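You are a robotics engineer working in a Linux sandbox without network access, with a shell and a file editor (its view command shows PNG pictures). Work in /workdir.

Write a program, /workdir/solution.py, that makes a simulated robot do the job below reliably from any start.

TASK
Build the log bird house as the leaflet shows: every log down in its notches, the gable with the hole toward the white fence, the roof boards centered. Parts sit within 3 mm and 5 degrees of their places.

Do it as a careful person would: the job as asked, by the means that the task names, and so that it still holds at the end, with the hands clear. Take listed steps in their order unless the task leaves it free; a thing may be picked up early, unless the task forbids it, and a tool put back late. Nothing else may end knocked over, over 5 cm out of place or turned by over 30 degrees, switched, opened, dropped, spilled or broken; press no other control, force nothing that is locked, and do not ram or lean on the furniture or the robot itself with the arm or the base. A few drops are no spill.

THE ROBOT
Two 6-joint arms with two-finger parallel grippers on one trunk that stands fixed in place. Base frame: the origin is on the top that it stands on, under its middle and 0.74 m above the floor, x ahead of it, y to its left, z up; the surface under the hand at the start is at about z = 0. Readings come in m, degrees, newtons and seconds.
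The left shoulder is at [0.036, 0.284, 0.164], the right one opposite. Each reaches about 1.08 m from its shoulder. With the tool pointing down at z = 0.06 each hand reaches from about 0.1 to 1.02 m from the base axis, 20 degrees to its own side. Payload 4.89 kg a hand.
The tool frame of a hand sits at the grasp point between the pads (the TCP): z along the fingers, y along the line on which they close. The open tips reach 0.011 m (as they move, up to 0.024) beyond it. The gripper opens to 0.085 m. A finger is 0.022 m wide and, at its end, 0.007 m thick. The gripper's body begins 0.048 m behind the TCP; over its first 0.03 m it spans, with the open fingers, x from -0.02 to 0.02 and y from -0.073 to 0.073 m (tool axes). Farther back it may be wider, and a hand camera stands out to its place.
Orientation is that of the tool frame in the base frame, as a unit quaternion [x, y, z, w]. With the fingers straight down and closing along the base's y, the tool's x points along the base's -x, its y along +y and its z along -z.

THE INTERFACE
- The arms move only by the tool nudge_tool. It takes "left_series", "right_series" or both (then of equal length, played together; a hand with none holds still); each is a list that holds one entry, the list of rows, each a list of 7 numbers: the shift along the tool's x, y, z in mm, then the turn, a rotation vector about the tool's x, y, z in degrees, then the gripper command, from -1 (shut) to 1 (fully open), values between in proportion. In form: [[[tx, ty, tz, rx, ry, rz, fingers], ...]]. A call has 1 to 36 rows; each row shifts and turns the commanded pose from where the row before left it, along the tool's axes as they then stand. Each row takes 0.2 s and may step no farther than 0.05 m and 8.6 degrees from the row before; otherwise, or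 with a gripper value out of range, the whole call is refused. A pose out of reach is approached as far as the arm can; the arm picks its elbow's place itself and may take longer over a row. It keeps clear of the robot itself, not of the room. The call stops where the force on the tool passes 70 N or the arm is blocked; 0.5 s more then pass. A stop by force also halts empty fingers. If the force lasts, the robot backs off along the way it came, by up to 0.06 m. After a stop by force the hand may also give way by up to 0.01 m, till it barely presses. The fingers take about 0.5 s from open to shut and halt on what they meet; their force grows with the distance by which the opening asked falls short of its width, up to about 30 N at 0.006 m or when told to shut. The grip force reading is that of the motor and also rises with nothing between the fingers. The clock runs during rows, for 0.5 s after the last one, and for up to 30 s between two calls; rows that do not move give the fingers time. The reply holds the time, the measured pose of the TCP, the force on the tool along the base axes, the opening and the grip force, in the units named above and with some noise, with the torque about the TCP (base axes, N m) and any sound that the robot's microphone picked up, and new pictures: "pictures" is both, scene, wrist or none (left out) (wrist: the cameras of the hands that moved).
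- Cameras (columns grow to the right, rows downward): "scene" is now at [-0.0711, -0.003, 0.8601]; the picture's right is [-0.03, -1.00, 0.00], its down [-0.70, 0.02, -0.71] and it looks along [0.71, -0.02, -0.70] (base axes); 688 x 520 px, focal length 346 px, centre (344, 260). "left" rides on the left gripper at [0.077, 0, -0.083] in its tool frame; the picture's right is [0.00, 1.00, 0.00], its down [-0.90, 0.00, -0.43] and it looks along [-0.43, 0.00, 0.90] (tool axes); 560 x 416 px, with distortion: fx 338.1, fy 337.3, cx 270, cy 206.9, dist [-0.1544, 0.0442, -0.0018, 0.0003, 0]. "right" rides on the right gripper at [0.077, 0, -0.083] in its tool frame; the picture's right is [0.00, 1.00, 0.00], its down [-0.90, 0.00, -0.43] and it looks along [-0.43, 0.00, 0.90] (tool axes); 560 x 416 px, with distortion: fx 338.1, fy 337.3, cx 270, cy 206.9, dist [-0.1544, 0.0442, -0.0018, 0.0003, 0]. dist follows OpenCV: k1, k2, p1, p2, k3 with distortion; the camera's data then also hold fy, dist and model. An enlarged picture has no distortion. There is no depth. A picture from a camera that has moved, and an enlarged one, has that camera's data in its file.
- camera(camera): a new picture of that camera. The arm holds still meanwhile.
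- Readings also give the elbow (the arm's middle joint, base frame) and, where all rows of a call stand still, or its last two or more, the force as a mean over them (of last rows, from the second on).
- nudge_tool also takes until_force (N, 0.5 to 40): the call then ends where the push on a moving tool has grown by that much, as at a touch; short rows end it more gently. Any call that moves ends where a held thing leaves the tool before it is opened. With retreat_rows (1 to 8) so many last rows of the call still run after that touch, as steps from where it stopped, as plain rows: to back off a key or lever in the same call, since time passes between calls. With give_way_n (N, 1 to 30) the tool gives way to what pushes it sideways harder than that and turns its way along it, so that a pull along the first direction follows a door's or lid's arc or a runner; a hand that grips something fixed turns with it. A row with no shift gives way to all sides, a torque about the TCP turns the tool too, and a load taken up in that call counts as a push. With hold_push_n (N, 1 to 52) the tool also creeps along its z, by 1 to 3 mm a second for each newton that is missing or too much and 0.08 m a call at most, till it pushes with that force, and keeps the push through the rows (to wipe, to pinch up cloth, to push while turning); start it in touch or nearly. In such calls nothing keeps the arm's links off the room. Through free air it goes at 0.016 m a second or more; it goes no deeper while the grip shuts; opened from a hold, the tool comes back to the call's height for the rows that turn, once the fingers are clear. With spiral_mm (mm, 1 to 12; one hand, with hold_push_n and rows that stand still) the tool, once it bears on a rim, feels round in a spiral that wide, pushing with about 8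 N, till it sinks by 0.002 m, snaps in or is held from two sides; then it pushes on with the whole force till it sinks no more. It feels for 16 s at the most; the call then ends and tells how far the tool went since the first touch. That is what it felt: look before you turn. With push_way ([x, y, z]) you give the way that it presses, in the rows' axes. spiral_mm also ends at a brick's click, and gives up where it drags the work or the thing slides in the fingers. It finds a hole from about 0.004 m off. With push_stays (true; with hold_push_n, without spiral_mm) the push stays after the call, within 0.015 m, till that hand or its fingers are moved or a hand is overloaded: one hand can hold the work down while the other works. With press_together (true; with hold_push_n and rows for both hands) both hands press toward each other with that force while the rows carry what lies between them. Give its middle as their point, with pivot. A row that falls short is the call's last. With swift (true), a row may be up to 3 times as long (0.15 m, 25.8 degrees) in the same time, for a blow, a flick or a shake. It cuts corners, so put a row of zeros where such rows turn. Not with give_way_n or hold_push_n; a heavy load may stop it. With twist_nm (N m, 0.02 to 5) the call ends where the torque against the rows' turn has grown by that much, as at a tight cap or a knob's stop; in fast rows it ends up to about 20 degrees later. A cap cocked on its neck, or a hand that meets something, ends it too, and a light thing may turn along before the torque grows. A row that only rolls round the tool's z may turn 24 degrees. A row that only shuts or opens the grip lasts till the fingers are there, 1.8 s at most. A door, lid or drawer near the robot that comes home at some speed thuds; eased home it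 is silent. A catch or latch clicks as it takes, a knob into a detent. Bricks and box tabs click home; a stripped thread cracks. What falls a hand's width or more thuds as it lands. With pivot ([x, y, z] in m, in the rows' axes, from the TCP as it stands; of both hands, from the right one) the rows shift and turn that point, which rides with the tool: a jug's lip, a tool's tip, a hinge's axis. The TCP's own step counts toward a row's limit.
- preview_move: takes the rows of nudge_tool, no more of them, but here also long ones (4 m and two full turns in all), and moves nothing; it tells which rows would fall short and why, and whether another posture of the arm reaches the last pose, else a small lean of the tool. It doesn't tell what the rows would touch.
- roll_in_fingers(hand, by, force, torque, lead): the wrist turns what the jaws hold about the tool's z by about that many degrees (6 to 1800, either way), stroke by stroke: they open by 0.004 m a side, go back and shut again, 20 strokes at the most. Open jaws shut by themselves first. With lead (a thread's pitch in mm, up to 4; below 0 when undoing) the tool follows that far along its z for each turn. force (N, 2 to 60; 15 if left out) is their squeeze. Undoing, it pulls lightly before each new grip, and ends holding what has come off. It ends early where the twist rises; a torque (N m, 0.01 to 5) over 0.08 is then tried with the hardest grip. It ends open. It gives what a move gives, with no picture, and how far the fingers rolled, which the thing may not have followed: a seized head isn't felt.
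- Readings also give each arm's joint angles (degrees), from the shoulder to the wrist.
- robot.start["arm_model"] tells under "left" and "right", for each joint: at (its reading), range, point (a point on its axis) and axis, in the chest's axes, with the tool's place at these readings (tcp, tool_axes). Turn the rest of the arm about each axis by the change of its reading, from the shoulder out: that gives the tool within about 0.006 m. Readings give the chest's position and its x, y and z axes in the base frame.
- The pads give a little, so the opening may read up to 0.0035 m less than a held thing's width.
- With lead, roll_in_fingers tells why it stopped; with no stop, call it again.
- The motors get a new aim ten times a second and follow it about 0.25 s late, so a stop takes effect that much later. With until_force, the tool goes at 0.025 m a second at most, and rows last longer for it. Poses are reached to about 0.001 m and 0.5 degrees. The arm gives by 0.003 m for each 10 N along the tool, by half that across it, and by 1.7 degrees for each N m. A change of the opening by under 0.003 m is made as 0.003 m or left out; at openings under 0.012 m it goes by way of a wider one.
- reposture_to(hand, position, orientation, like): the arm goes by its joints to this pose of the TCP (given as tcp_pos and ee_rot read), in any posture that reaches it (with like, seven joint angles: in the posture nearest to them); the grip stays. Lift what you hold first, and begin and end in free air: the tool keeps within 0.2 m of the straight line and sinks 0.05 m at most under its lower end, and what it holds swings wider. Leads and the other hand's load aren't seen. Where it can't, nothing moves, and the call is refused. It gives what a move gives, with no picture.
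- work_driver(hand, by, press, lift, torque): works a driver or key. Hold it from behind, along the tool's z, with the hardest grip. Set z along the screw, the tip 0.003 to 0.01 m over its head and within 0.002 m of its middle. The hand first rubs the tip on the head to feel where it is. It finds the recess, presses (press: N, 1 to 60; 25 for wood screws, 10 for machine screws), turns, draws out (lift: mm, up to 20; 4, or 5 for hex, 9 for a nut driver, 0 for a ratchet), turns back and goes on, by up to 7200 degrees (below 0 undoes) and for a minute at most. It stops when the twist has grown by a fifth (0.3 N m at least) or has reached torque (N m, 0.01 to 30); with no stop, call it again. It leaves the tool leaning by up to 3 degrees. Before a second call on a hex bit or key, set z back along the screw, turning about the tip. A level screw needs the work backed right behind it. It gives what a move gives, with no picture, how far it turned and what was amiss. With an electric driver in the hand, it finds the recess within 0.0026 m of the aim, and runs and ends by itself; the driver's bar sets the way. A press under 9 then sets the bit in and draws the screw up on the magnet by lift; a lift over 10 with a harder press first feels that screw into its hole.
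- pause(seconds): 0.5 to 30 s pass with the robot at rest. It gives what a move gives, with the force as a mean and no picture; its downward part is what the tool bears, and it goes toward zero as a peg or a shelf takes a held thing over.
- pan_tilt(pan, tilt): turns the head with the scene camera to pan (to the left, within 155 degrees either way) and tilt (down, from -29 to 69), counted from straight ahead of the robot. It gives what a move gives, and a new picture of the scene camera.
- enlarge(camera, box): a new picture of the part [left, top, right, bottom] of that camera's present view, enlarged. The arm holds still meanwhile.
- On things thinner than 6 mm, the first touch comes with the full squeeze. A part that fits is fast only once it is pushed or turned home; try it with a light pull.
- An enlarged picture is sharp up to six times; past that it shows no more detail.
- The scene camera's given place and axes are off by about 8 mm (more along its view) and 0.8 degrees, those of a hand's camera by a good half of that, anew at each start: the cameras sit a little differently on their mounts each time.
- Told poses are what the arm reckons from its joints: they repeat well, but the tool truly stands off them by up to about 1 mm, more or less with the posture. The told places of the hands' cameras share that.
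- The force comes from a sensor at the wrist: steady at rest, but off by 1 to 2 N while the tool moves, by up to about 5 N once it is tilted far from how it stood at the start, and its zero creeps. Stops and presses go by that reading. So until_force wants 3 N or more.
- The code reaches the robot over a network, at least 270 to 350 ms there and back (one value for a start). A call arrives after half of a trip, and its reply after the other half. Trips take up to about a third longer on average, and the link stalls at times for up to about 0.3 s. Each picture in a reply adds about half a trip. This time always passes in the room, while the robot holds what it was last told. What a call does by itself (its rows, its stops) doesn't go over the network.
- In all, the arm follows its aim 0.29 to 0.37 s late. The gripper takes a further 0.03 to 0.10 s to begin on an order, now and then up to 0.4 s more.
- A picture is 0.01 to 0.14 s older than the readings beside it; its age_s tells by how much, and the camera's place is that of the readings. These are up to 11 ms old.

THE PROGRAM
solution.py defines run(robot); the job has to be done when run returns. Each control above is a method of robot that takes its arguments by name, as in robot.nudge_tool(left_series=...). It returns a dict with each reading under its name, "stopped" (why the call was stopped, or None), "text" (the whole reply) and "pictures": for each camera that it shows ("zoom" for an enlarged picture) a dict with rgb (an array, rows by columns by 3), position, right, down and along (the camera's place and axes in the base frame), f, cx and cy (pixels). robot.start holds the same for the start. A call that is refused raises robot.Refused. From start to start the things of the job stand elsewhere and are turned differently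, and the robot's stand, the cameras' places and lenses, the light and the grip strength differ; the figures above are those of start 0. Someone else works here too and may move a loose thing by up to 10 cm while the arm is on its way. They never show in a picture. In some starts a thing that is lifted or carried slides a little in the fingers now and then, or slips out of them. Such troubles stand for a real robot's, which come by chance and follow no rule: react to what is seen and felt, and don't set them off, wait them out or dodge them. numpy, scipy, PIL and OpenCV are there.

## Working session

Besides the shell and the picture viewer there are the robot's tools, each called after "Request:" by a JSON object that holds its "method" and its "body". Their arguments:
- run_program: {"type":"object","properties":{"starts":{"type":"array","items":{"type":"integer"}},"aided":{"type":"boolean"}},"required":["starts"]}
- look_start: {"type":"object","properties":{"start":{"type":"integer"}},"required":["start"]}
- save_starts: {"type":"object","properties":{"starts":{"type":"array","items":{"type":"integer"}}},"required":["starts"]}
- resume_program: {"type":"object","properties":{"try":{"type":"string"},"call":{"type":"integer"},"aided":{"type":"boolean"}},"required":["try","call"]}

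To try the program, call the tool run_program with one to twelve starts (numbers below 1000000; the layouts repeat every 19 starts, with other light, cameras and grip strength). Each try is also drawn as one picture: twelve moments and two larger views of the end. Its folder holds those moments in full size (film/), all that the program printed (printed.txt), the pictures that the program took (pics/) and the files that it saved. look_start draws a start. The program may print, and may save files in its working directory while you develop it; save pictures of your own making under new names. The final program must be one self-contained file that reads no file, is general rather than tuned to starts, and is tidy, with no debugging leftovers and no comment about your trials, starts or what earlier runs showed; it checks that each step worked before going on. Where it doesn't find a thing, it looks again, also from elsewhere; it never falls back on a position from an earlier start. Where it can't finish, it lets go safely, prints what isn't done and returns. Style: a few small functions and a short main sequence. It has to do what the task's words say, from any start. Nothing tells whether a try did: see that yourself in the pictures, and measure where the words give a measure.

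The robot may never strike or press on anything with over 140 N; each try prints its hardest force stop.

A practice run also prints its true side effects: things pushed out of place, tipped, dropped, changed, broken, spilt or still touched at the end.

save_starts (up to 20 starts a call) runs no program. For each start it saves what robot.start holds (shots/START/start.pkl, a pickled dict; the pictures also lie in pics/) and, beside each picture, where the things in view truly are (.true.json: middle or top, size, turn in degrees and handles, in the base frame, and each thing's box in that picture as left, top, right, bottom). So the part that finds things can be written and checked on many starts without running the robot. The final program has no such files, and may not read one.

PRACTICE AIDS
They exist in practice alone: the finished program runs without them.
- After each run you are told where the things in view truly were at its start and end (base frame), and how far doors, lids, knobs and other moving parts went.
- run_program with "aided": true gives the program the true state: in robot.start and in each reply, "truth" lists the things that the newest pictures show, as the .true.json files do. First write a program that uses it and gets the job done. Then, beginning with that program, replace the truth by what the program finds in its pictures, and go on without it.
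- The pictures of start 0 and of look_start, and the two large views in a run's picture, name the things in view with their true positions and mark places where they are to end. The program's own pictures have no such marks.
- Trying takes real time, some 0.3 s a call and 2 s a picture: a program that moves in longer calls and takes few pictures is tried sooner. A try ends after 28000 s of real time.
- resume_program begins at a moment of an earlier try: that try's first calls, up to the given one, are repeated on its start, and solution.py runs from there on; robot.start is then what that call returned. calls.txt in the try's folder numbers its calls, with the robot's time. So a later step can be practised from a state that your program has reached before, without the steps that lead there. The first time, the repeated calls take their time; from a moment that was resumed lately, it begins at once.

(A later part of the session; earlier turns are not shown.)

```bash
cd /workdir && cat src/a_geometry.py src/b_vision.py
```

```text
"""Builds the log bird house.

The hand cameras find the parts by fitting their shapes to the edges in the pictures. A box model of the
room keeps arms and hands clear and decides which hand takes a part and how. Lengths are in metres.
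"""
import collections
import copy
import functools
import itertools

import cv2
import numpy as np
from scipy.ndimage import maximum_filter, minimum_filter
from scipy.optimize import least_squares
from scipy.sparse.csgraph import shortest_path
from scipy.spatial import ConvexHull
from scipy.spatial.transform import Rotation

MM = 0.001
DEG = np.pi / 180
STEP_UNITS = np.repeat([MM, DEG], 3)


class Trouble(Exception):
    """A step that didn't work."""


# ---------------------------------------------------------------- poses (4 x 4 matrices)

def shift(x=0.0, y=0.0, z=0.0):
    pose = np.eye(4)
    pose[:3, 3] = x, y, z
    return pose


def twist(v):
    """The pose of a shift v[:3] and a rotation vector v[3:]."""
    pose = shift(*v[:3])
    pose[:3, :3] = cv2.Rodrigues(np.array(v[3:], float))[0]
    return pose


def untwist(pose):
    return np.r_[pose[:3, 3], Rotation.from_matrix(pose[:3, :3]).as_rotvec()]


def turn(axis, degrees):
    return twist(np.eye(6)[3 + 'xyz'.index(axis)] * degrees * DEG)


def inv(pose):
    return np.linalg.inv(pose)


def apply(pose, points):
    return points @ pose[:3, :3].T + pose[:3, 3]


def apply_each(poses, points):
    return points @ poses[:, :3, :3].transpose(0, 2, 1) + poses[:, None, :3, 3]


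def moved(frame, bodies):
    """Bodies are pairs of a shape and its pose."""
    return [(shape, frame @ pose) for shape, pose in bodies]


def unit(v):
    return v / np.linalg.norm(v, axis=-1, keepdims=True)


def level(pose):
    """The nearest pose that stands upright on the table."""
    return shift(*pose[:2, 3]) @ turn('z', np.arctan2(pose[1, 0], pose[0, 0]) / DEG)


def between(a, b, step):
    """Poses on the straight way from a to b, about a step apart."""
    v = untwist(inv(a) @ b)
    count = 1 + int((np.linalg.norm(v[:3]) + 0.3 * np.linalg.norm(v[3:])) / step)
    return [a @ twist(v * (k + 1) / count) for k in range(count)]


def gap(a, b):
    """Distance and angle (degrees) between two poses."""
    cosine = ((a[:3, :3] * b[:3, :3]).sum() - 1) / 2
    return np.linalg.norm(a[:3, 3] - b[:3, 3]), np.arccos(min(1, max(-1, cosine))) / DEG


# ---------------------------------------------------------------- shapes

def block(x, y, z):
    """The corners of a box, from its ranges in mm."""
    return np.array(list(itertools.product(x, y, z))) * MM


def plank(x, y, z, bevel):
    """The corners of a box with bevelled edges, from its ranges in mm."""
    return np.concatenate([block(*np.array([x, y, z]) + np.outer(1 - axis, (bevel, -bevel))) for axis in np.eye(3)])


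def slab(outline):
    """The corners of an (x, z) outline in mm that is as thick as a log."""
    return np.array([(x, y, z) for x, z in outline for y in (-10, 10)]) * MM


class Shape:
    """A union of convex solids, with points along its edges and with boxes around it."""

    def __init__(self, solids, step=2.5 * MM, one_box=True):
        self.solids, self.step = solids, step
        groups = [np.concatenate(solids)] if one_box else solids
        self.boxes = [((g.max(0) + g.min(0)) / 2, np.ptp(g, axis=0) / 2) for g in groups]

    def crate(self):
        """The shape of the boxes, with a little to spare."""
        return Shape([middle + (half + 2 * MM) * block(*[(-1000, 1000)] * 3) for middle, half in self.boxes])

    def faces(self):
        faces = [np.unique(ConvexHull(s).equations.round(7), axis=0) for s in self.solids]
        most = max(map(len, faces))
        return np.array([np.r_[f, f[[0] * (most - len(f))]] for f in faces], np.float32)

    def edges(self):
        """Rows of a point, the edge's direction and the normals of the two faces that meet there."""
        edges = np.array([row for solid in self.solids for row in self.edge_points(ConvexHull(solid))])
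        for own, other in ((2, 3), (3, 2)):
            normal = edges[:, own]
            beyond = edges[:, 0] + unit(np.cross(np.cross(normal, edges[:, other]), normal)) * 0.2 * MM
            runs_on = self.holds(beyond - normal * 0.02 * MM) & ~self.holds(beyond + normal * 0.02 * MM)
            edges = edges[~runs_on]
        return edges

    def skin(self):
        """Points on the boxes, about a centimetre apart."""
        points = []
        for middle, half in self.boxes:
            grid = np.array(list(itertools.product(*[np.linspace(-1, 1, 2 + int(h / 0.007)) for h in half])))
            points.append(middle + half * grid[abs(grid).max(1) == 1])
        return np.concatenate(points)

    def edge_points(self, hull):
        for i, neighbours in enumerate(hull.neighbors):
            for j in neighbours[neighbours > i]:
                first, second = hull.equations[[i, j], :3]
                if first @ second < 0.98:
                    a, b = hull.points[np.intersect1d(hull.simplices[i], hull.simplices[j])]
                    count = int(round(np.linalg.norm(b - a) / self.step))
                    for k in range(count):
                        yield a + (b - a) * (k + 0.5) / count, unit(b - a), first, second

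    def heights(self, points):
        return np.tensordot(points.astype(np.float32), self.faces[..., :3], (-1, -1)) + self.faces[..., 3]

    def holds(self, points):
        return (self.heights(points).max(-1) < 0).any(-1)

    def cover(self, points, eye):
        """The share of the way from each point to the eye at which the shape ends; zero where it isn't in the way."""
        near, far = self.heights(points) + 0.05 * MM, self.heights(eye)
        share = near / (near - far + 1e-12)
        enter = np.where(near > 0, np.where(far < 0, share, 2), 0).max(-1)
        leave = np.where(far > 0, np.where(near < 0, share, -1), 1).min(-1)
        return (leave * (enter < leave)).max(-1)


def edges_of(bodies):
    return np.concatenate([shape.edges @ pose[:3, :3].T + np.outer([1, 0, 0, 0], pose[:3, 3]) for shape, pose in bodies])


def log_shape(length, notch, bottom=-11):
    """An eight-sided log along x, with a notch above and below near either end."""
    def piece(*rings):
        return np.array([(x, sy * y, max(sz * z, bottom)) for x, ring in rings for y, z in ring
                         for sy in (-1, 1) for sz in (-1, 1)]) * MM

    full, eased, neck = [(10, 5.9), (5, 10.8)], [(10, 4.9), (5, 9.8)], [(10, 4.8), (9.2, 5.5)]
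    inner, outer, end = notch - 10.6, notch + 10.6, length / 2
    solids = [piece((-inner, eased), (1 - inner, full), (inner - 1, full), (inner, eased))]
    for s in (-1, 1):
        solids.append(piece((s * inner, neck), (s * outer, neck)))
        solids.append(piece((s * outer, eased), (s * (outer + 1), full), (s * (end - 1), full), (s * end, eased)))
    return Shape(solids)


def gable_shape():
    """A gable along x; the origin is in the middle of its base."""
    def roof(x):
        return x, EAVE[1] + (EAVE[0] - x) * np.tan(PITCH * DEG)

    half = [[(84, 0), (84, 18.9), (78.3, 18.9), EAVE, (EAVE[0], 0)],
            [(EAVE[0], 0), EAVE, roof(55.6), (55.6, 0)],
            [(55.6, 5.4), roof(55.6), roof(34.4), (34.4, 5.4)],
            [(34.4, 0), roof(34.4), roof(11.6), (10.6, 60.5), (10.6, 0)]]
    middle = slab([(-10.6, 0), (10.6, 0), (10.6, RIDGE_SEAT), (-10.6, RIDGE_SEAT)])
    return Shape([middle] + [slab([(s * x, z) for x, z in outline]) for outline in half for s in (-1, 1)], one_box=False)


def fence_shape():
    posts = [block((125.5, 130.5), (y - 2.5, y + 2.5), (22, 38)) for y in range(-75, 76, 25)]
    return Shape([block((125, 131), (-80, 80), (38, 43))] + posts)


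EAVE, PITCH, RIDGE_SEAT = (73.9, 12.9), 38.0, 52.5
SHORT, LONG, GABLE = log_shape(150, 45), log_shape(180, 60), gable_shape()
BOARD = Shape([plank((-90, 90), (-19, 19), (-4.5, 4.5), 0.75)])

# The floor's origin is under the middle of the house, and its x points to the fence.
FLOOR = [(Shape([plank((-100, 135), (-90, 90), (0, 22), 1.5)]), shift()), (fence_shape(), shift())]
FLOOR += [(log_shape(180, 60, bottom=0), shift(0, y * MM, 22 * MM)) for y in (-45, 45)]

# A stand's origin is under the middle of its card's lower edge, and the card leans toward its x.
STAND = [(Shape([block((0, 3), (-208, 208), (0, 306))], 8 * MM), shift(z=3 * MM) @ turn('y', 30)),
         (Shape([block((0, 195), (-208, 208), (0, 3))], 8 * MM), shift())]

# The porch rail's origin is under its inner edge; a post stands on it.
RAIL_TOP = [(Shape([block((400, 950), (-162, 0), (89, 90))], 10 * MM), shift())]
RAIL = [(Shape([block((-500, 1500), (-162, 0), (0, 90)), block((950, 1150), (-162, -20), (90, 1000))], one_box=False), shift())]
TABLE = [(Shape([block((-500, 1500), (-1500, 1500), (-500, 0))]), shift())]


# ---------------------------------------------------------------- pictures

FAINT = 0.05
GLARE = 2.8  # an edge seems to lie toward its dark side, by so many pixels for each step in log brightness per pixel
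TONES = np.array([[0.25, 0.25, 0.25], [1, 0, -1], [-0.7, 1.4, -0.7]], np.float32).T


class View:
    """A picture with its camera; screens are the (shape, pose) of what stands before the lens."""

    def __init__(self, picture, mount=np.eye(4), offset=np.zeros(3)):
        self.told = shift(*(picture['position'] + offset))
        axes = np.column_stack([picture['right'], picture['down'], picture['along']])
        self.told[:3, :3] = Rotation.from_matrix(axes).as_matrix()
        self.pose = self.told @ mount
        self.focal = np.array([picture['f'], picture.get('fy', picture['f'])])
        self.centre = np.array([picture['cx'], picture['cy']])
        self.dist = picture.get('dist', np.zeros(5))
        self.rgb = cv2.GaussianBlur(picture['rgb'].astype(np.float32), (0, 0), 0.7)
        self.screens = []

    def project(self, points):
        local = apply(inv(self.pose), points)
        x, y = np.moveaxis(local[..., :2] / np.maximum(local[..., 2:], MM), -1, 0).clip(-1.5, 1.5)
        k1, k2, p1, p2 = self.dist[:4]
        r2 = x * x + y * y
        grow = 1 + k1 * r2 + k2 * r2 * r2
        bent = np.stack([x * grow + 2 * p1 * x * y + p2 * (r2 + 2 * x * x),
                         y * grow + p1 * (r2 + 2 * y * y) + 2 * p2 * x * y], -1)
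        return bent * self.focal + self.centre

    def cells(self, points):
        """The rows and columns of the pixels that show the points."""
        columns, rows = np.moveaxis(self.project(points).round().astype(int).clip(0, np.array(self.rgb.shape[1::-1]) - 1), -1, 0)
        return rows, columns

    def colours(self, pixels):
        return cv2.remap(self.rgb, pixels.astype(np.float32), None, cv2.INTER_LINEAR, borderMode=cv2.BORDER_REPLICATE)

    def shows(self, points, others=()):
        """Which points lie in the picture and behind nothing."""
        pixels = self.project(points)
        seen = ((pixels > 3) & (pixels < np.array(self.rgb.shape[1::-1]) - 4)).all(-1)
        for shape, pose in self.screens + list(others):
            back = inv(pose)
            seen[seen] = shape.cover(apply(back, points[seen]), apply(back, self.pose[:3, 3])) <= 0
        return seen


class Outline:
    """The outline that bodies (shape, pose within the frame) have in a view, and the contrast across it."""

    def __init__(self, view, bodies, frame, others, reach):
        self.view, self.reach = view, reach
        placed = moved(frame, bodies)
        edges = edges_of(placed)
        facing = np.einsum('nij,nj->ni', edges[:, 2:], unit(view.pose[:3, 3] - edges[:, 0]))
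        edges = edges[(facing.min(1) < 0) & (facing.max(1) > 0)]
        outward = unit(edges[:, 2] + edges[:, 3])
        seen = view.shows(edges[:, 0], placed + list(others))
        points, along, outward = edges[seen, 0], edges[seen, 1], outward[seen]
        self.points = apply(inv(frame), points)
        self.pixels = view.project(points)
        normals = unit((view.project(points + along * MM) - self.pixels)[:, ::-1] * (1, -1) + 1e-9)
        self.normals = normals * np.sign(((view.project(points + outward * MM) - self.pixels) * normals).sum(1, keepdims=True))
        self.slopes = np.stack([self.offsets(frame @ twist(step)) for step in np.eye(6) * 1e-4], 1) / 1e-4
        self.contrast, self.brightness = self.measure() if len(points) else np.zeros((2, 0, 4 * reach + 1))

    def offsets(self, frame):
        """How far the outline moves outward, in pixels, with the bodies at another frame."""
        return ((self.view.project(apply(frame, self.points)) - self.pixels) * self.normals).sum(1)

    def measure(self):
        steps = np.arange(-2 * self.reach - 1, 2 * self.reach + 2) / 2
        rgb = self.view.colours(self.pixels[:, None] + self.normals[:, None] * steps[:, None])
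        tones = (rgb[:, 2:] - rgb[:, :-2]) @ TONES
        brightness = cv2.blur(rgb.mean(-1), (13, 1))[:, 1:-1] + 25
        return np.linalg.norm(tones, axis=-1) / brightness, brightness

    def nearest_edges(self, within):
        """For each point the offset to the clearest edge nearby, and how clear that is (0 to 1)."""
        c, rows = self.contrast, np.arange(len(self.contrast))
        steps = np.arange(1 - 2 * self.reach, 2 * self.reach) / 2
        peaks = c[:, 1:-1] * (c[:, 1:-1] >= c[:, :-2]) * (c[:, 1:-1] > c[:, 2:])
        best = (peaks * np.exp(-(steps / within) ** 2) * (abs(steps) <= 1.5 * within)).argmax(1)
        a, b, d = (c[rows, best + k] for k in range(3))
        offset = steps[best] + 0.25 * (a - d) / np.minimum(a - 2 * b + d, -1e-9)
        offset += GLARE * np.log(self.brightness[rows, best + 2] / self.brightness[rows, best])
        strength = peaks[rows, best] * (abs(steps[best]) <= 1.5 * within)
        return np.where(strength > 0, offset, 0), strength ** 2 / (strength ** 2 + FAINT ** 2)


def scan(outlines, spread):
    """The step, among a grid over the three widest freedoms, that gathers the most contrast."""
    slopes = np.concatenate([o.slopes for o in outlines])
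    contrast = np.concatenate([o.contrast for o in outlines]).astype(np.float32)
    keep = slice(None, None, 1 + len(slopes) // 700)
    slopes, contrast = slopes[keep], (contrast / (contrast + 3 * FAINT))[keep]
    travel = np.percentile(abs(slopes), 98, axis=0) * spread
    wide = np.argsort(-travel)[:3]
    halves = np.clip(np.ceil(travel[wide] / 1.5), 1, 9).astype(int)
    steps = np.zeros((np.prod(2 * halves + 1), 6))
    steps[:, wide] = list(itertools.product(*[np.linspace(-1, 1, 2 * h + 1) for h in halves])) * spread[wide]
    coarse = (travel[wide] / halves).max()
    contrast = cv2.dilate(contrast, np.ones((1, 2 * int(coarse / 1.5) + 1), np.uint8))
    columns = ((steps @ slopes.T) * 2 + contrast.shape[1] / 2).astype(np.int32).clip(0, contrast.shape[1] - 1)
    best = steps[contrast[np.arange(len(slopes)), columns].sum(1).argmax()]
    narrower = spread.copy()
    narrower[wide] *= np.minimum(1, 2 / halves)
    return best, narrower, coarse


class Fit:
    """The frame, within spread (mm and degrees along its own axes) of a guess, that lays bodies on the pictures' edges.

    match is the share of their outline that has an edge under it; doubt is how loosely each freedom is held.
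    """

    def __init__(self, views, bodies, guess, spread, others=()):
        spread = np.array(spread) * STEP_UNITS
        self.pose, self.match, self.support, self.doubt, self.outlines = guess, 0.0, -np.inf, spread, []
        left, coarse = spread, np.inf
        while coarse > 1.6:
            outlines = [Outline(v, bodies, self.pose, others, 60 if coarse > 4 else 16) for v in views]
            if sum(len(o.points) for o in outlines) < 20:
                return
            step, left, coarse = scan(outlines, left)
            self.pose = self.pose @ twist(step)
        for within in (2.5, 1.8, 1.2, 1.2):
            self.outlines = [Outline(v, bodies, self.pose, others, 5) for v in views]
            self.settle(within, untwist(inv(guess) @ self.pose), spread)

    def settle(self, within, strayed, spread):
        slopes = np.concatenate([o.slopes for o in self.outlines])
        offsets, clear = np.concatenate([o.nearest_edges(within) for o in self.outlines], 1)
        step = np.zeros(6)
        for _ in range(4):
            weights = clear / (1 + ((offsets - slopes @ step) / (within / 2)) ** 2)
            normal = slopes.T @ (slopes * weights[:, None]) / 2 + np.diag(spread ** -2.0)
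            step = np.linalg.solve(normal, slopes.T @ (weights * offsets) / 2 - strayed / spread ** 2)
        self.pose = self.pose @ twist(step)
        self.covariance = inv(normal)
        self.doubt = np.sqrt(np.diag(self.covariance))
        self.hits = clear * (abs(offsets - slopes @ step) < 1)
        self.match = self.hits.sum() / max(len(offsets), 20)
        self.support = (self.hits - 0.5).sum()


def calibrate(views, frame):
    """How the camera truly sits on its mount, and the floor's frame, from views of the floor."""
    usual = np.r_[(4.5, 4.5, 4.5, 0.45, 0.45, 0.45) * STEP_UNITS, (50, 50, 0.7, 0.2, 0.2, 10) * STEP_UNITS]
    x = np.zeros(12)

    def misses(x):
        floor = frame @ twist(x[6:])
        return np.r_[x / usual, np.ravel([weigh @ untwist(inv(told @ twist(x[:6]) @ seen) @ floor) for told, seen, weigh in sightings])]

    for spread in (20, 8, 4):
        sightings = []
        for view in views:
            view.pose = view.told @ twist(x[:6])
            fit = Fit([view], FLOOR, frame @ twist(x[6:]), spread * np.array([1, 1, 0.6, 0.06, 0.06, 0.15]))
            if fit.match > 0.45:
                noise = 4 * fit.covariance + np.diag(((0.5, 0.5, 0.5, 0.15, 0.15, 0.1) * STEP_UNITS) ** 2)
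                sightings.append((view.told, inv(view.pose) @ fit.pose, inv(np.linalg.cholesky(noise))))
        x = least_squares(misses, x, loss='soft_l1', x_scale=usual).x
        print('calibration', len(sightings), abs(misses(x)[12:]).reshape(-1, 6).max(1), x / np.tile(STEP_UNITS, 2))  #D
    if (abs(misses(x)[12:]).reshape(-1, 6).max(1) < 3).sum() < max(4, len(views) - 1):
        raise Trouble('the views of the floor do not agree')
    return twist(x[:6]), level(frame @ twist(x[6:]))
```

```bash
cd /workdir && cat src/c_robot.py src/d_arm.py src/e_plan.py
```

```text
# ---------------------------------------------------------------- the robot's build

SIDES = {'left': 1, 'right': -1}
WIDE_OPEN = 0.085
DOWN = np.diag([-1.0, 1.0, -1.0, 1.0])
LENS = shift(0.077, 0, -0.083) @ turn('y', -25.5) @ turn('z', 90)
WRIST, UPPER_ARM, FOREARM = 0.242, 0.425, 0.392
UP = np.array([0.0, 0.0, 1.0])
PLENTY = 0.03

PALM = Shape([block((-20, 20), (-73, 73), (-90, -48)), block((-55, -30), (-18, 18), (-127, -88)),
              block((35, 102), (-18, 18), (-125, -78))], one_box=False)


def pointing(x, y, z, yaw=0, tilt=0, lean=0):
    """A tool's pose; with no tilt or lean its fingers point straight down."""
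    return shift(x, y, z) @ turn('z', yaw) @ turn('y', tilt) @ turn('x', lean) @ DOWN


def fingertip(width):
    """How far the tips reach beyond the tool's origin."""
    return np.sqrt(0.057 ** 2 - (width / 2 - 0.0055) ** 2) - 0.0327


@functools.lru_cache(None)
def fingers(millimetres):
    half, tip = millimetres / 2, fingertip(millimetres * MM) / MM
    pieces = (11, 8, 0, 10), (14, 13, 10, 22), (14, 19, 22, 34), (17, 33, 34, tip + 48)
    return Shape([block((-broad, broad), (s * half, s * (half + thick)), (tip - near, tip - far))
                  for broad, thick, near, far in pieces for s in (-1, 1)], one_box=False)


@functools.lru_cache(None)
def finger_screen(millimetres):
    """A little more than what the fingers hide from a camera."""
    half, tip = millimetres / 2, fingertip(millimetres * MM) / MM
    pads = [np.r_[block((-13, 13), (s * (half - 1.5), s * (half + 11)), (tip + 2,)),
                  block((-16, 16), (s * (half - 1.5), s * (half + 19)), (tip - 40,))] for s in (-1, 1)]
    knuckles = [np.r_[block((-17, 17), (s * (half - 1.5), s * (half + 27)), (tip - 35,)),
                      block((-22, 22), (s * 4, s * 73), (-52, -90))] for s in (-1, 1)]
    return Shape(pads + knuckles)


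def arm_axes(side, place, way):
    """The arm's base and wrist, and its directions ahead, inward and along the wrist, for a tool's place and z."""
    s = SIDES[side]
    base, wrist = np.array([0.06, 0.42 * s, 0.164]), place - WRIST * way
    x, y, _ = (wrist - base).T
    heading = np.arctan2(y, x) + s * np.arcsin(np.minimum(0.134 / np.hypot(x, y), 1))
    ahead = np.column_stack([np.cos(heading), np.sin(heading), 0 * x])
    leftward = np.cross(UP, ahead)
    return base, wrist, ahead, -s * leftward, unit(np.cross(way, leftward))


def rolls(side, poses):
    """The angle of the last joint."""
    x, z = poses[:, :3, 0], poses[:, :3, 2]
    along = arm_axes(side, poses[:, :3, 3], z)[4]
    return np.arctan2((x * np.cross(z, along)).sum(1), -(x * along).sum(1))


def links(side, poses):
    """The arm's links as capsules (from, to, radius) for tool poses, and how far within easy reach these are."""
    z = poses[:, :3, 2]
    base, wrist, ahead, inward, along = arm_axes(side, poses[:, :3, 3], z)
    hinge = wrist - 0.1 * along
    out, up = ((hinge - base) * ahead).sum(1), hinge[:, 2] - base[2]
    span = np.hypot(out, up)
    lean = np.arctan2(out, up) - np.arccos(np.minimum((UPPER_ARM ** 2 + span ** 2 - FOREARM ** 2) / (2 * UPPER_ARM * span), 1))
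    upper = ahead * np.sin(lean)[:, None] + UP * np.cos(lean)[:, None]
    shoulder = base + 0.138 * inward
    elbow = base + 0.007 * inward + UPPER_ARM * upper
    below = 0.03 * (ahead * np.cos(lean)[:, None] - UP * np.sin(lean)[:, None])
    corners = [shoulder + below + way * 0.036 * inward for way in (-1, 1)]
    bulge = shoulder + 0.405 * upper
    capsules = [(corner, corner + 0.44 * upper, 0.032) for corner in corners]
    capsules += [(bulge + 0.008 * inward, bulge + 0.028 * inward, 0.085)]
    capsules += [(shoulder, shoulder + 0.42 * upper, 0.058), (shoulder - 0.1 * inward, shoulder + 0.04 * inward, 0.06),
                 (elbow - 0.025 * inward, elbow + 0.17 * inward, 0.058), (elbow, hinge - 0.127 * inward, 0.038),
                 (hinge - 0.165 * inward, hinge, 0.04), (hinge - 0.035 * along, wrist, 0.04),
                 (wrist - 0.037 * z, wrist + 0.117 * z, 0.04)]
    limits = [span - 0.3, 2 * (0.808 - span), 0.1 * (168 * DEG - abs(rolls(side, poses))),
              0.3 * (0.93 - abs((z * inward).sum(1))), 0.2 * (along[:, 2] + 0.8), 0.2 * ((along * ahead).sum(1) + 0.1)]
    return capsules, np.min(limits, 0)


def blend(side, a, b, shares):
    """Poses on the way from a to b; the last joint turns evenly and so stays in its range."""
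    ends = np.array([a, b])
    weights = np.column_stack([1 - shares, shares])
    place, z, roll = weights @ ends[:, :3, 3], unit(weights @ ends[:, :3, 2]), weights @ rolls(side, ends)[:, None]
    along = arm_axes(side, place, z)[4]
    x = np.sin(roll) * np.cross(z, along) - np.cos(roll) * along
    poses = np.tile(np.eye(4), (len(shares), 1, 1))
    poses[:, :3] = np.stack([x, np.cross(z, x), z, place], -1)
    return poses


# ---------------------------------------------------------------- clearances

def boxes_of(bodies):
    """Obstacles are rounded boxes: the way into their frame, their half sizes and their rounding."""
    return [(inv(pose @ shift(*middle)), half, 0.0) for shape, pose in bodies for middle, half in shape.boxes]


def capsule_box(a, b, radius):
    pose = shift(*(a + b) / 2)
    pose[:3, :3] = np.linalg.svd((b - a)[None])[2].T
    return inv(pose), np.array([np.linalg.norm(b - a) / 2, 0, 0]), radius


def hand_boxes(pose, width):
    return boxes_of([(PALM, pose), (fingers(round(width / MM)), pose)])


def arm_boxes(side, pose, width):
    return [capsule_box(a[0], b[0], radius) for a, b, radius in links(side, pose[None])[0]] + hand_boxes(pose, width)


def clearance(clouds, boxes, plenty=PLENTY + 0.01):
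    """For each cloud of points its least distance from the boxes, up to a distance that is plenty."""
    least = np.full(len(clouds), plenty, float)
    if not boxes:
        return least
    backs, halves, radii = (np.array(column, np.float32) for column in zip(*boxes))

    def distances(points, k):
        beyond = abs(backs[k, :3, :3] @ points + backs[k, :3, 3:]) - halves[k, :, None]
        return np.sqrt((np.maximum(beyond, 0) ** 2).sum(1)) + np.minimum(beyond.max(1), 0) - radii[k, None]

    clouds = clouds.astype(np.float32).transpose(0, 2, 1)
    middles = clouds.mean(2)
    sizes = np.sqrt(((clouds - middles[..., None]) ** 2).sum(1).max(1))
    near, cloud = np.nonzero(distances(middles.T, slice(None)) - sizes < plenty)
    for part in (slice(first, first + 500) for first in range(0, len(near), 500)):
        np.minimum.at(least, cloud[part], distances(clouds[cloud[part]], near[part]).min(1))
    return least


def shape_clearance(shape, poses, boxes):
    return clearance(apply_each(poses, shape.skin), boxes)


def arm_clearance(side, poses, boxes):
    """The room that is left around the arm and the palm, beyond what they need; below zero where out of reach."""
    capsules, room = links(side, poses)
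    room = np.minimum(room, PLENTY)
    for a, b, radius in capsules:
        left = room > -0.02
        shares = np.linspace(0, 1, 2 + int(np.linalg.norm(b[0] - a[0]) / 0.02))[:, None]
        points = a[left, None] + (b - a)[left, None] * shares
        room[left] = np.minimum(room[left], clearance(points, boxes, radius + 0.04) - radius - 0.007)
    left = room > -0.02
    room[left] = np.minimum(room[left], shape_clearance(PALM, poses[left], boxes) - 0.007)
    return room


# ---------------------------------------------------------------- an arm

class Arm:
    """One arm: its moves, its camera and what it holds (part, at the pose hold within the tool's frame)."""

    def __init__(self, robot, side):
        self.robot, self.side = robot, side
        self.rest = pointing(0.48, 0.28 * SIDES[side], 0.5)
        self.mount, self.offset, self.bias = np.eye(4), np.zeros(3), np.zeros(3)
        self.asked = WIDE_OPEN
        self.part = self.hold = None
        self.read(robot.start)
        self.pose = self.measured

    def read(self, reply):
        self.measured = shift(*(reply[self.side + '_tcp_pos'] + self.bias))
        self.measured[:3, :3] = Rotation.from_quat(reply[self.side + '_ee_rot']).as_matrix()
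        self.width = reply[self.side + '_gripper_width']
        if self.width < 0.01:
            self.part = None
        self.force = np.array(reply[self.side + '_contact_force'])  #D

    def nudge(self, steps, **options):
        rows = [[*map(float, step / STEP_UNITS), 2 * self.asked / WIDE_OPEN - 1] for step in steps]
        return self.robot.nudge_tool(**{self.side + '_series': [rows]}, **options)

    def play(self, poses, **options):
        """Runs through the poses, one to a row. Tells why it stopped short, if it did."""
        for first in range(0, len(poses), 36):
            chain = [self.pose, *poses[first:first + 36]]
            reply = self.nudge([untwist(inv(a) @ b) for a, b in zip(chain, chain[1:])], pictures='none', **options)
            self.read(reply)
            self.pose = self.measured if reply['stopped'] or gap(self.measured, chain[-1])[0] > 0.012 else chain[-1]
            if reply['stopped']:
                return reply['stopped']
        return None

    def rows_to(self, start, goal, pace):
        """Poses from start to goal that begin and end gently."""
        fine = blend(self.side, start, goal, np.linspace(0, 1, 13))
        count = int(np.ceil(12 * max(effort(a, b, pace) for a, b in zip(fine, fine[1:])) + 1.05))
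        weights = np.r_[0.3, 0.7, np.ones(count - 3), 0.7, 0.3] if count > 2 else np.ones(count)
        return list(blend(self.side, start, goal, np.cumsum(weights) / weights.sum()))

    def follow(self, *goals, pace=1.0, **options):
        stops = [self.pose, *goals]
        return self.play([pose for a, b in zip(stops, stops[1:]) for pose in self.rows_to(a, b, pace)], **options)

    def grip(self, opening):
        self.asked = min(opening, WIDE_OPEN)
        self.play([self.pose])

    def look(self):
        """A view from the hand. Its camera's place tells the tool's pose more steadily than the readings do."""
        reply = self.nudge([np.zeros(6)], pictures='wrist')
        view = View(reply['pictures'][self.side], self.mount, self.offset)
        self.pose = view.told @ inv(LENS)
        self.bias = self.pose[:3, 3] - reply[self.side + '_tcp_pos']
        self.read(reply)
        view.screens = [(finger_screen(round(self.width / MM)), self.pose)]
        return view

    def boxes(self, pose):
        load = [(self.part.kind.shape, pose @ self.hold)] if self.part else []
        return arm_boxes(self.side, pose, self.width) + boxes_of(load)

    def room(self, poses, boxes):
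        """The room that is left around the arm, its fingers and what they hold."""
        room = arm_clearance(self.side, poses, boxes)
        near = room > -0.02
        tips = shape_clearance(fingers(round(max(self.asked, self.width) / MM)), poses[near], boxes)
        if self.part:
            tips = np.minimum(tips, shape_clearance(self.part.kind.shape, poses[near] @ self.hold, boxes))
        room[near] = np.minimum(room[near], tips - 3 * MM)
        return room

    def route(self, goal, boxes):
        """The stops on a good way to a goal; where the usual stops don't do, others around both ends are tried."""
        stops, chance = [self.pose, goal, self.rest], np.random.default_rng(0)
        for end in (self.pose, goal):
            stops += [shift(z=rise) @ end for rise in (0.04, 0.1, 0.18)]
            for turned in blend(self.side, shift(z=0.04) @ end, self.rest, np.array([0.15, 0.35, 0.6])):
                stops += [turned, shift(*(turned - end)[:3, 3]) @ end]
        way = self.way_through(np.array(stops), boxes)
        for size in () if way else np.linspace(0.1, 1, 60):
            for end in (self.pose, goal):
                stops.append(shift(*size * chance.normal((0, 0, 0.1), 0.07)) @ end @ twist(np.r_[0, 0, 0, size * chance.normal(0, 0.35, 3)]))
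        return way or self.way_through(np.array(stops), boxes)

    def way_through(self, stops, boxes):
        """The way from the first stop to the second that is short and well clear of the boxes; empty if there is none."""
        rooms = self.room(stops, boxes)
        free = (rooms > 0) | (np.arange(len(stops)) < 2)
        stops, rooms, angles = stops[free], rooms[free], rolls(self.side, stops[free])
        rows = np.array([[effort(a, b, 1) for a in stops] for b in stops]) + abs(angles - angles[:, None]) / (16 * DEG)
        costs, known = 3 + rows, set()
        while len(known) < 500:
            before, way = shortest_path(costs, directed=False, indices=1, return_predecessors=True)[1], [0]
            while before[way[-1]] >= 0:
                way.append(before[way[-1]])
            legs = {(min(leg), max(leg)) for leg in zip(way, way[1:])} - known
            if not legs:
                return list(stops[way[1:]])
            for i, j in legs:
                room = self.room(blend(self.side, stops[i], stops[j], np.linspace(0, 1, 4 + int(2 * rows[i, j]))), boxes)
                passable = room.min() > min(0, rooms[[i, j]].min() - 2 * MM)
                costs[i, j] = costs[j, i] = passable * (3 + rows[i, j] * (1 + 6 * np.mean((1 - room / PLENTY) ** 2)))
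            known |= legs
        return []


def effort(a, b, pace):
    """How many rows it takes from one pose to another."""
    distance, angle = gap(a, b)
    return max(distance / (0.045 * pace), angle / 8)


# ---------------------------------------------------------------- parts, their places and the ways to hold them

TILTS = 0, -8, 8, -16, 16, -25, 25, -35, 35, -45, 45, -55, 55
GRASP = np.dtype([('tool', float, (4, 4)), ('way', float, 3), ('width', int), ('cost', float)])


class Kind:
    """What the parts of one kind share: a shape, the turns that leave it the same, its rests on a table, and grasps.

    A hold is (roll about x, width, height of the line that the tool aims at, how far below it the tips reach,
    offsets along x, cost), in degrees and mm. Each is tried with the tool tilted about its closing line.
    Grasps from which the camera sees the mark count as better. A round part follows fingers that lean,
    and how it is rolled shows only from close by.
    """

    def __init__(self, name, shape, tint, turns, mark, holds, is_round=False):
        self.name, self.shape, self.tint, self.is_round = name, shape, tint, is_round
        self.rolls = (0, 90, 45, 135) if is_round else (0,)
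        self.turns = np.array([shift()] + [turn(axis, 180) for axis in turns])
        self.corners = np.concatenate(shape.solids)
        self.spine = np.linspace(-0.95, 0.95, 9)[:, None] * (self.corners[:, 0].max(), 0, 0) + UP * (self.corners[:, 2].min() + 4.5 * MM)
        self.rests = [self.rest(roll) for roll in sorted({hold[0] for hold in holds}, key=abs)]
        grasps = []
        for roll, width, height, reach, offsets, cost in holds:
            for offset, tilt in itertools.product(offsets, TILTS):
                beyond = (reach - 11 * np.sin(abs(tilt) * DEG)) / np.cos(tilt * DEG)
                tool = shift(offset * MM, 0, height * MM) @ turn('x', roll) @ turn('y', tilt) @ DOWN
                tool = tool @ shift(z=beyond * MM - fingertip(width * MM))
                x, y, z = apply(inv(tool @ LENS), np.array(mark) * MM)
                awkward = (tilt / 25) ** 2 + (offset / 30) ** 2 + max(-tilt / 12, 0) ** 2 + 3 * (abs(y) > 0.55 * z)
                grasps.append((tool, turn('x', roll)[:3, 2], width, cost + awkward))
        grasps = np.rec.array(grasps, GRASP)
        self.grasps = grasps[shape_clearance(PALM, grasps.tool, boxes_of([(shape, shift())])) > 5 * MM]

    def rest(self, roll):
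        """The pose in which it lies on the table, rolled by so many degrees."""
        return shift(z=-apply(turn('x', roll), self.corners)[:, 2].min()) @ turn('x', roll)

    def lying(self, pose):
        """The nearest pose in which it lies on the table."""
        rest = max(self.rests, key=lambda rest: rest[2, :3] @ pose[2, :3])
        return level(pose @ inv(rest)) @ rest


def log_kind(name, shape, notch):
    offsets = [o for o in (0, -10, 10, -20, 20, -30, 30, -42, 42) if abs(o) < notch - 12] + [-notch - 20, notch + 20]
    holds = [(0, 20, 0, reach, offsets, cost) for reach, cost in ((8.3, 0), (5.3, 1), (2.5, 3))]
    return Kind(name, shape, 'wood', 'xyz', (10 - notch, 0, 8), holds, is_round=True)


SHORT_LOG, LONG_LOG = log_kind('short log', SHORT, 45), log_kind('long log', LONG, 60)
GABLE_END = Kind('gable', GABLE, 'wood', 'z', (-76, 0, 15),
                 [(0, 20, 30, 10, (0, -12, 12, -24, 24, -36, 36), 0), (90, 60, 30, 5, (-11, 11), 0), (-90, 60, 30, 5, (-11, 11), 0)])
ROOF_BOARD = Kind('roof board', BOARD, 'green', 'xyz', (-90, 0, 4),
                  [(0, 38, 0, 1.5, (0, -10, 10, -20, 20, -30, 30, -45, 45, -60, 60), 0)])
KINDS = SHORT_LOG, LONG_LOG, GABLE_END, ROOF_BOARD


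class Part:
    """A loose part. A perched one may lie on other things; hole tells for a gable whether it is the one with the hole."""

    def __init__(self, kind, pose, match, perched=False):
        self.kind, self.pose, self.match, self.perched = kind, pose, match, perched
        self.hole, self.ring, self.penalty, self.tried = None, None, 0, []

    @property
    def body(self):
        return self.kind.shape, self.pose

    @property
    def spine(self):
        return apply(self.pose, self.kind.spine)

    def fits(self, place):
        return self.kind is place.kind and self.hole == place.hole

    def matches(self, other):
        return other.kind is self.kind and min(np.linalg.norm(self.spine - spine, axis=1).max() for spine in (other.spine, other.spine[::-1])) < 0.03

    def runs_into(self, bodies):
        return clearance(self.spine[None], boxes_of(bodies))[0] < 2 * MM

    def might_be(self, other):
        """Whether two notes can tell of one and the same part."""
        return self.kind.tint == other.kind.tint and abs(self.pose[:3, 0] @ other.pose[:3, 0]) > 0.9 and self.runs_into([other.body])


class Place:
    """Where a part belongs on the floor; the fingers let go of it at release, and it comes down to there with a slant."""

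    def __init__(self, name, kind, pose, release=shift(), slant=0.0, hole=None):
        self.name, self.kind, self.pose, self.release, self.slant, self.hole = name, kind, pose, pose @ release, slant, hole

    def above(self, height):
        return self.release @ shift(0, self.slant * min(height, 8 * MM), height)

    def holds(self, pose):
        """Whether a part at a pose on the floor sits in this place."""
        spines = apply_each(pose @ self.kind.turns, self.kind.spine)
        return np.linalg.norm(spines - apply(self.pose, self.kind.spine), axis=2).max(1).min() < 3 * MM


def leaflet_steps():
    """The places, step by step as on the leaflet."""
    steps = []
    for layer in range(3):
        z = (33 + 22 * layer) * MM
        steps.append([Place(f'short log in layer {layer + 1}', SHORT_LOG, shift(x * MM, 0, z) @ turn('z', 90)) for x in (60, -60)])
        steps.append([Place(f'long log in layer {layer + 1}', LONG_LOG, shift(0, y * MM, z + 11 * MM)) for y in (45, -45)])
    top = shift(z=88 * MM)
    steps.append([Place(name, GABLE_END, top @ shift(x * MM) @ turn('z', 90), hole=x > 0)
                  for name, x in (('gable with the hole', 60), ('plain gable', -60))])
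    steps.append([Place('ridge log', LONG_LOG, top @ shift(z=(RIDGE_SEAT + 5.5) * MM))])
    slopes = [top @ turn('z', side) @ shift(0, -EAVE[0] * MM, EAVE[1] * MM) @ turn('x', PITCH) for side in (0, 180)]
    steps.append([Place('lower roof board', ROOF_BOARD, s @ shift(0, 19 * MM, 4.5 * MM), shift(0, 1.2 * MM, 0.3 * MM), 0.5) for s in slopes])
    steps.append([Place('upper roof board', ROOF_BOARD, s @ shift(0, 57 * MM, 4.5 * MM), shift(0, 6.5 * MM, 7.5 * MM)) for s in slopes])
    return steps


STEPS = leaflet_steps()


def cramp(side, frames, grasps, boxes, spare, rise):
    """A cost for how cramped grasps of parts at frames are, with fingers that open by spare and rise; inf where they won't do."""
    tools, ways = frames @ grasps.tool, (frames[..., :3, :3] @ grasps.way[..., None])[..., 0]
    widths = np.broadcast_to(grasps.width, ways.shape[:-1])
    room = np.where(tools[..., 2, 2] < -0.45, PLENTY, -1.0)
    for width, distance in itertools.product(set(widths.flat), (0, rise / 2, rise)):
        left = (room > 0) & (widths == width)
        poses = tools[left]
        poses[:, :3, 3] += ways[left] * distance
        tips = np.where(links(side, poses)[1] > 0, PLENTY, -1.0)
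        tips[tips > 0] = shape_clearance(fingers(width + spare), poses[tips > 0], boxes) - 0.8 * MM
        room[left] = np.minimum(room[left], tips * 8)
        if (tips > 0).any():
            left &= room > 0
            room[left] = np.minimum(room[left], arm_clearance(side, poses[tips > 0], boxes))
    return np.where(room > 0, 2 * (1 - room / 0.015).clip(0) ** 2, np.inf)


def cheapest(costs, further, bound=np.inf):
    """The least sum, if under a bound, of the costs and of further ones that are slow to work out, and its index."""
    order, best = np.argsort(costs), None
    for first in range(0, len(order), 80):
        batch = order[first:first + 80]
        batch = batch[costs[batch] < bound]
        if not len(batch):
            break
        totals = costs[batch] + further(batch)
        if totals.min() < bound:
            bound, best = totals.min(), batch[totals.argmin()]
    return bound, best
```

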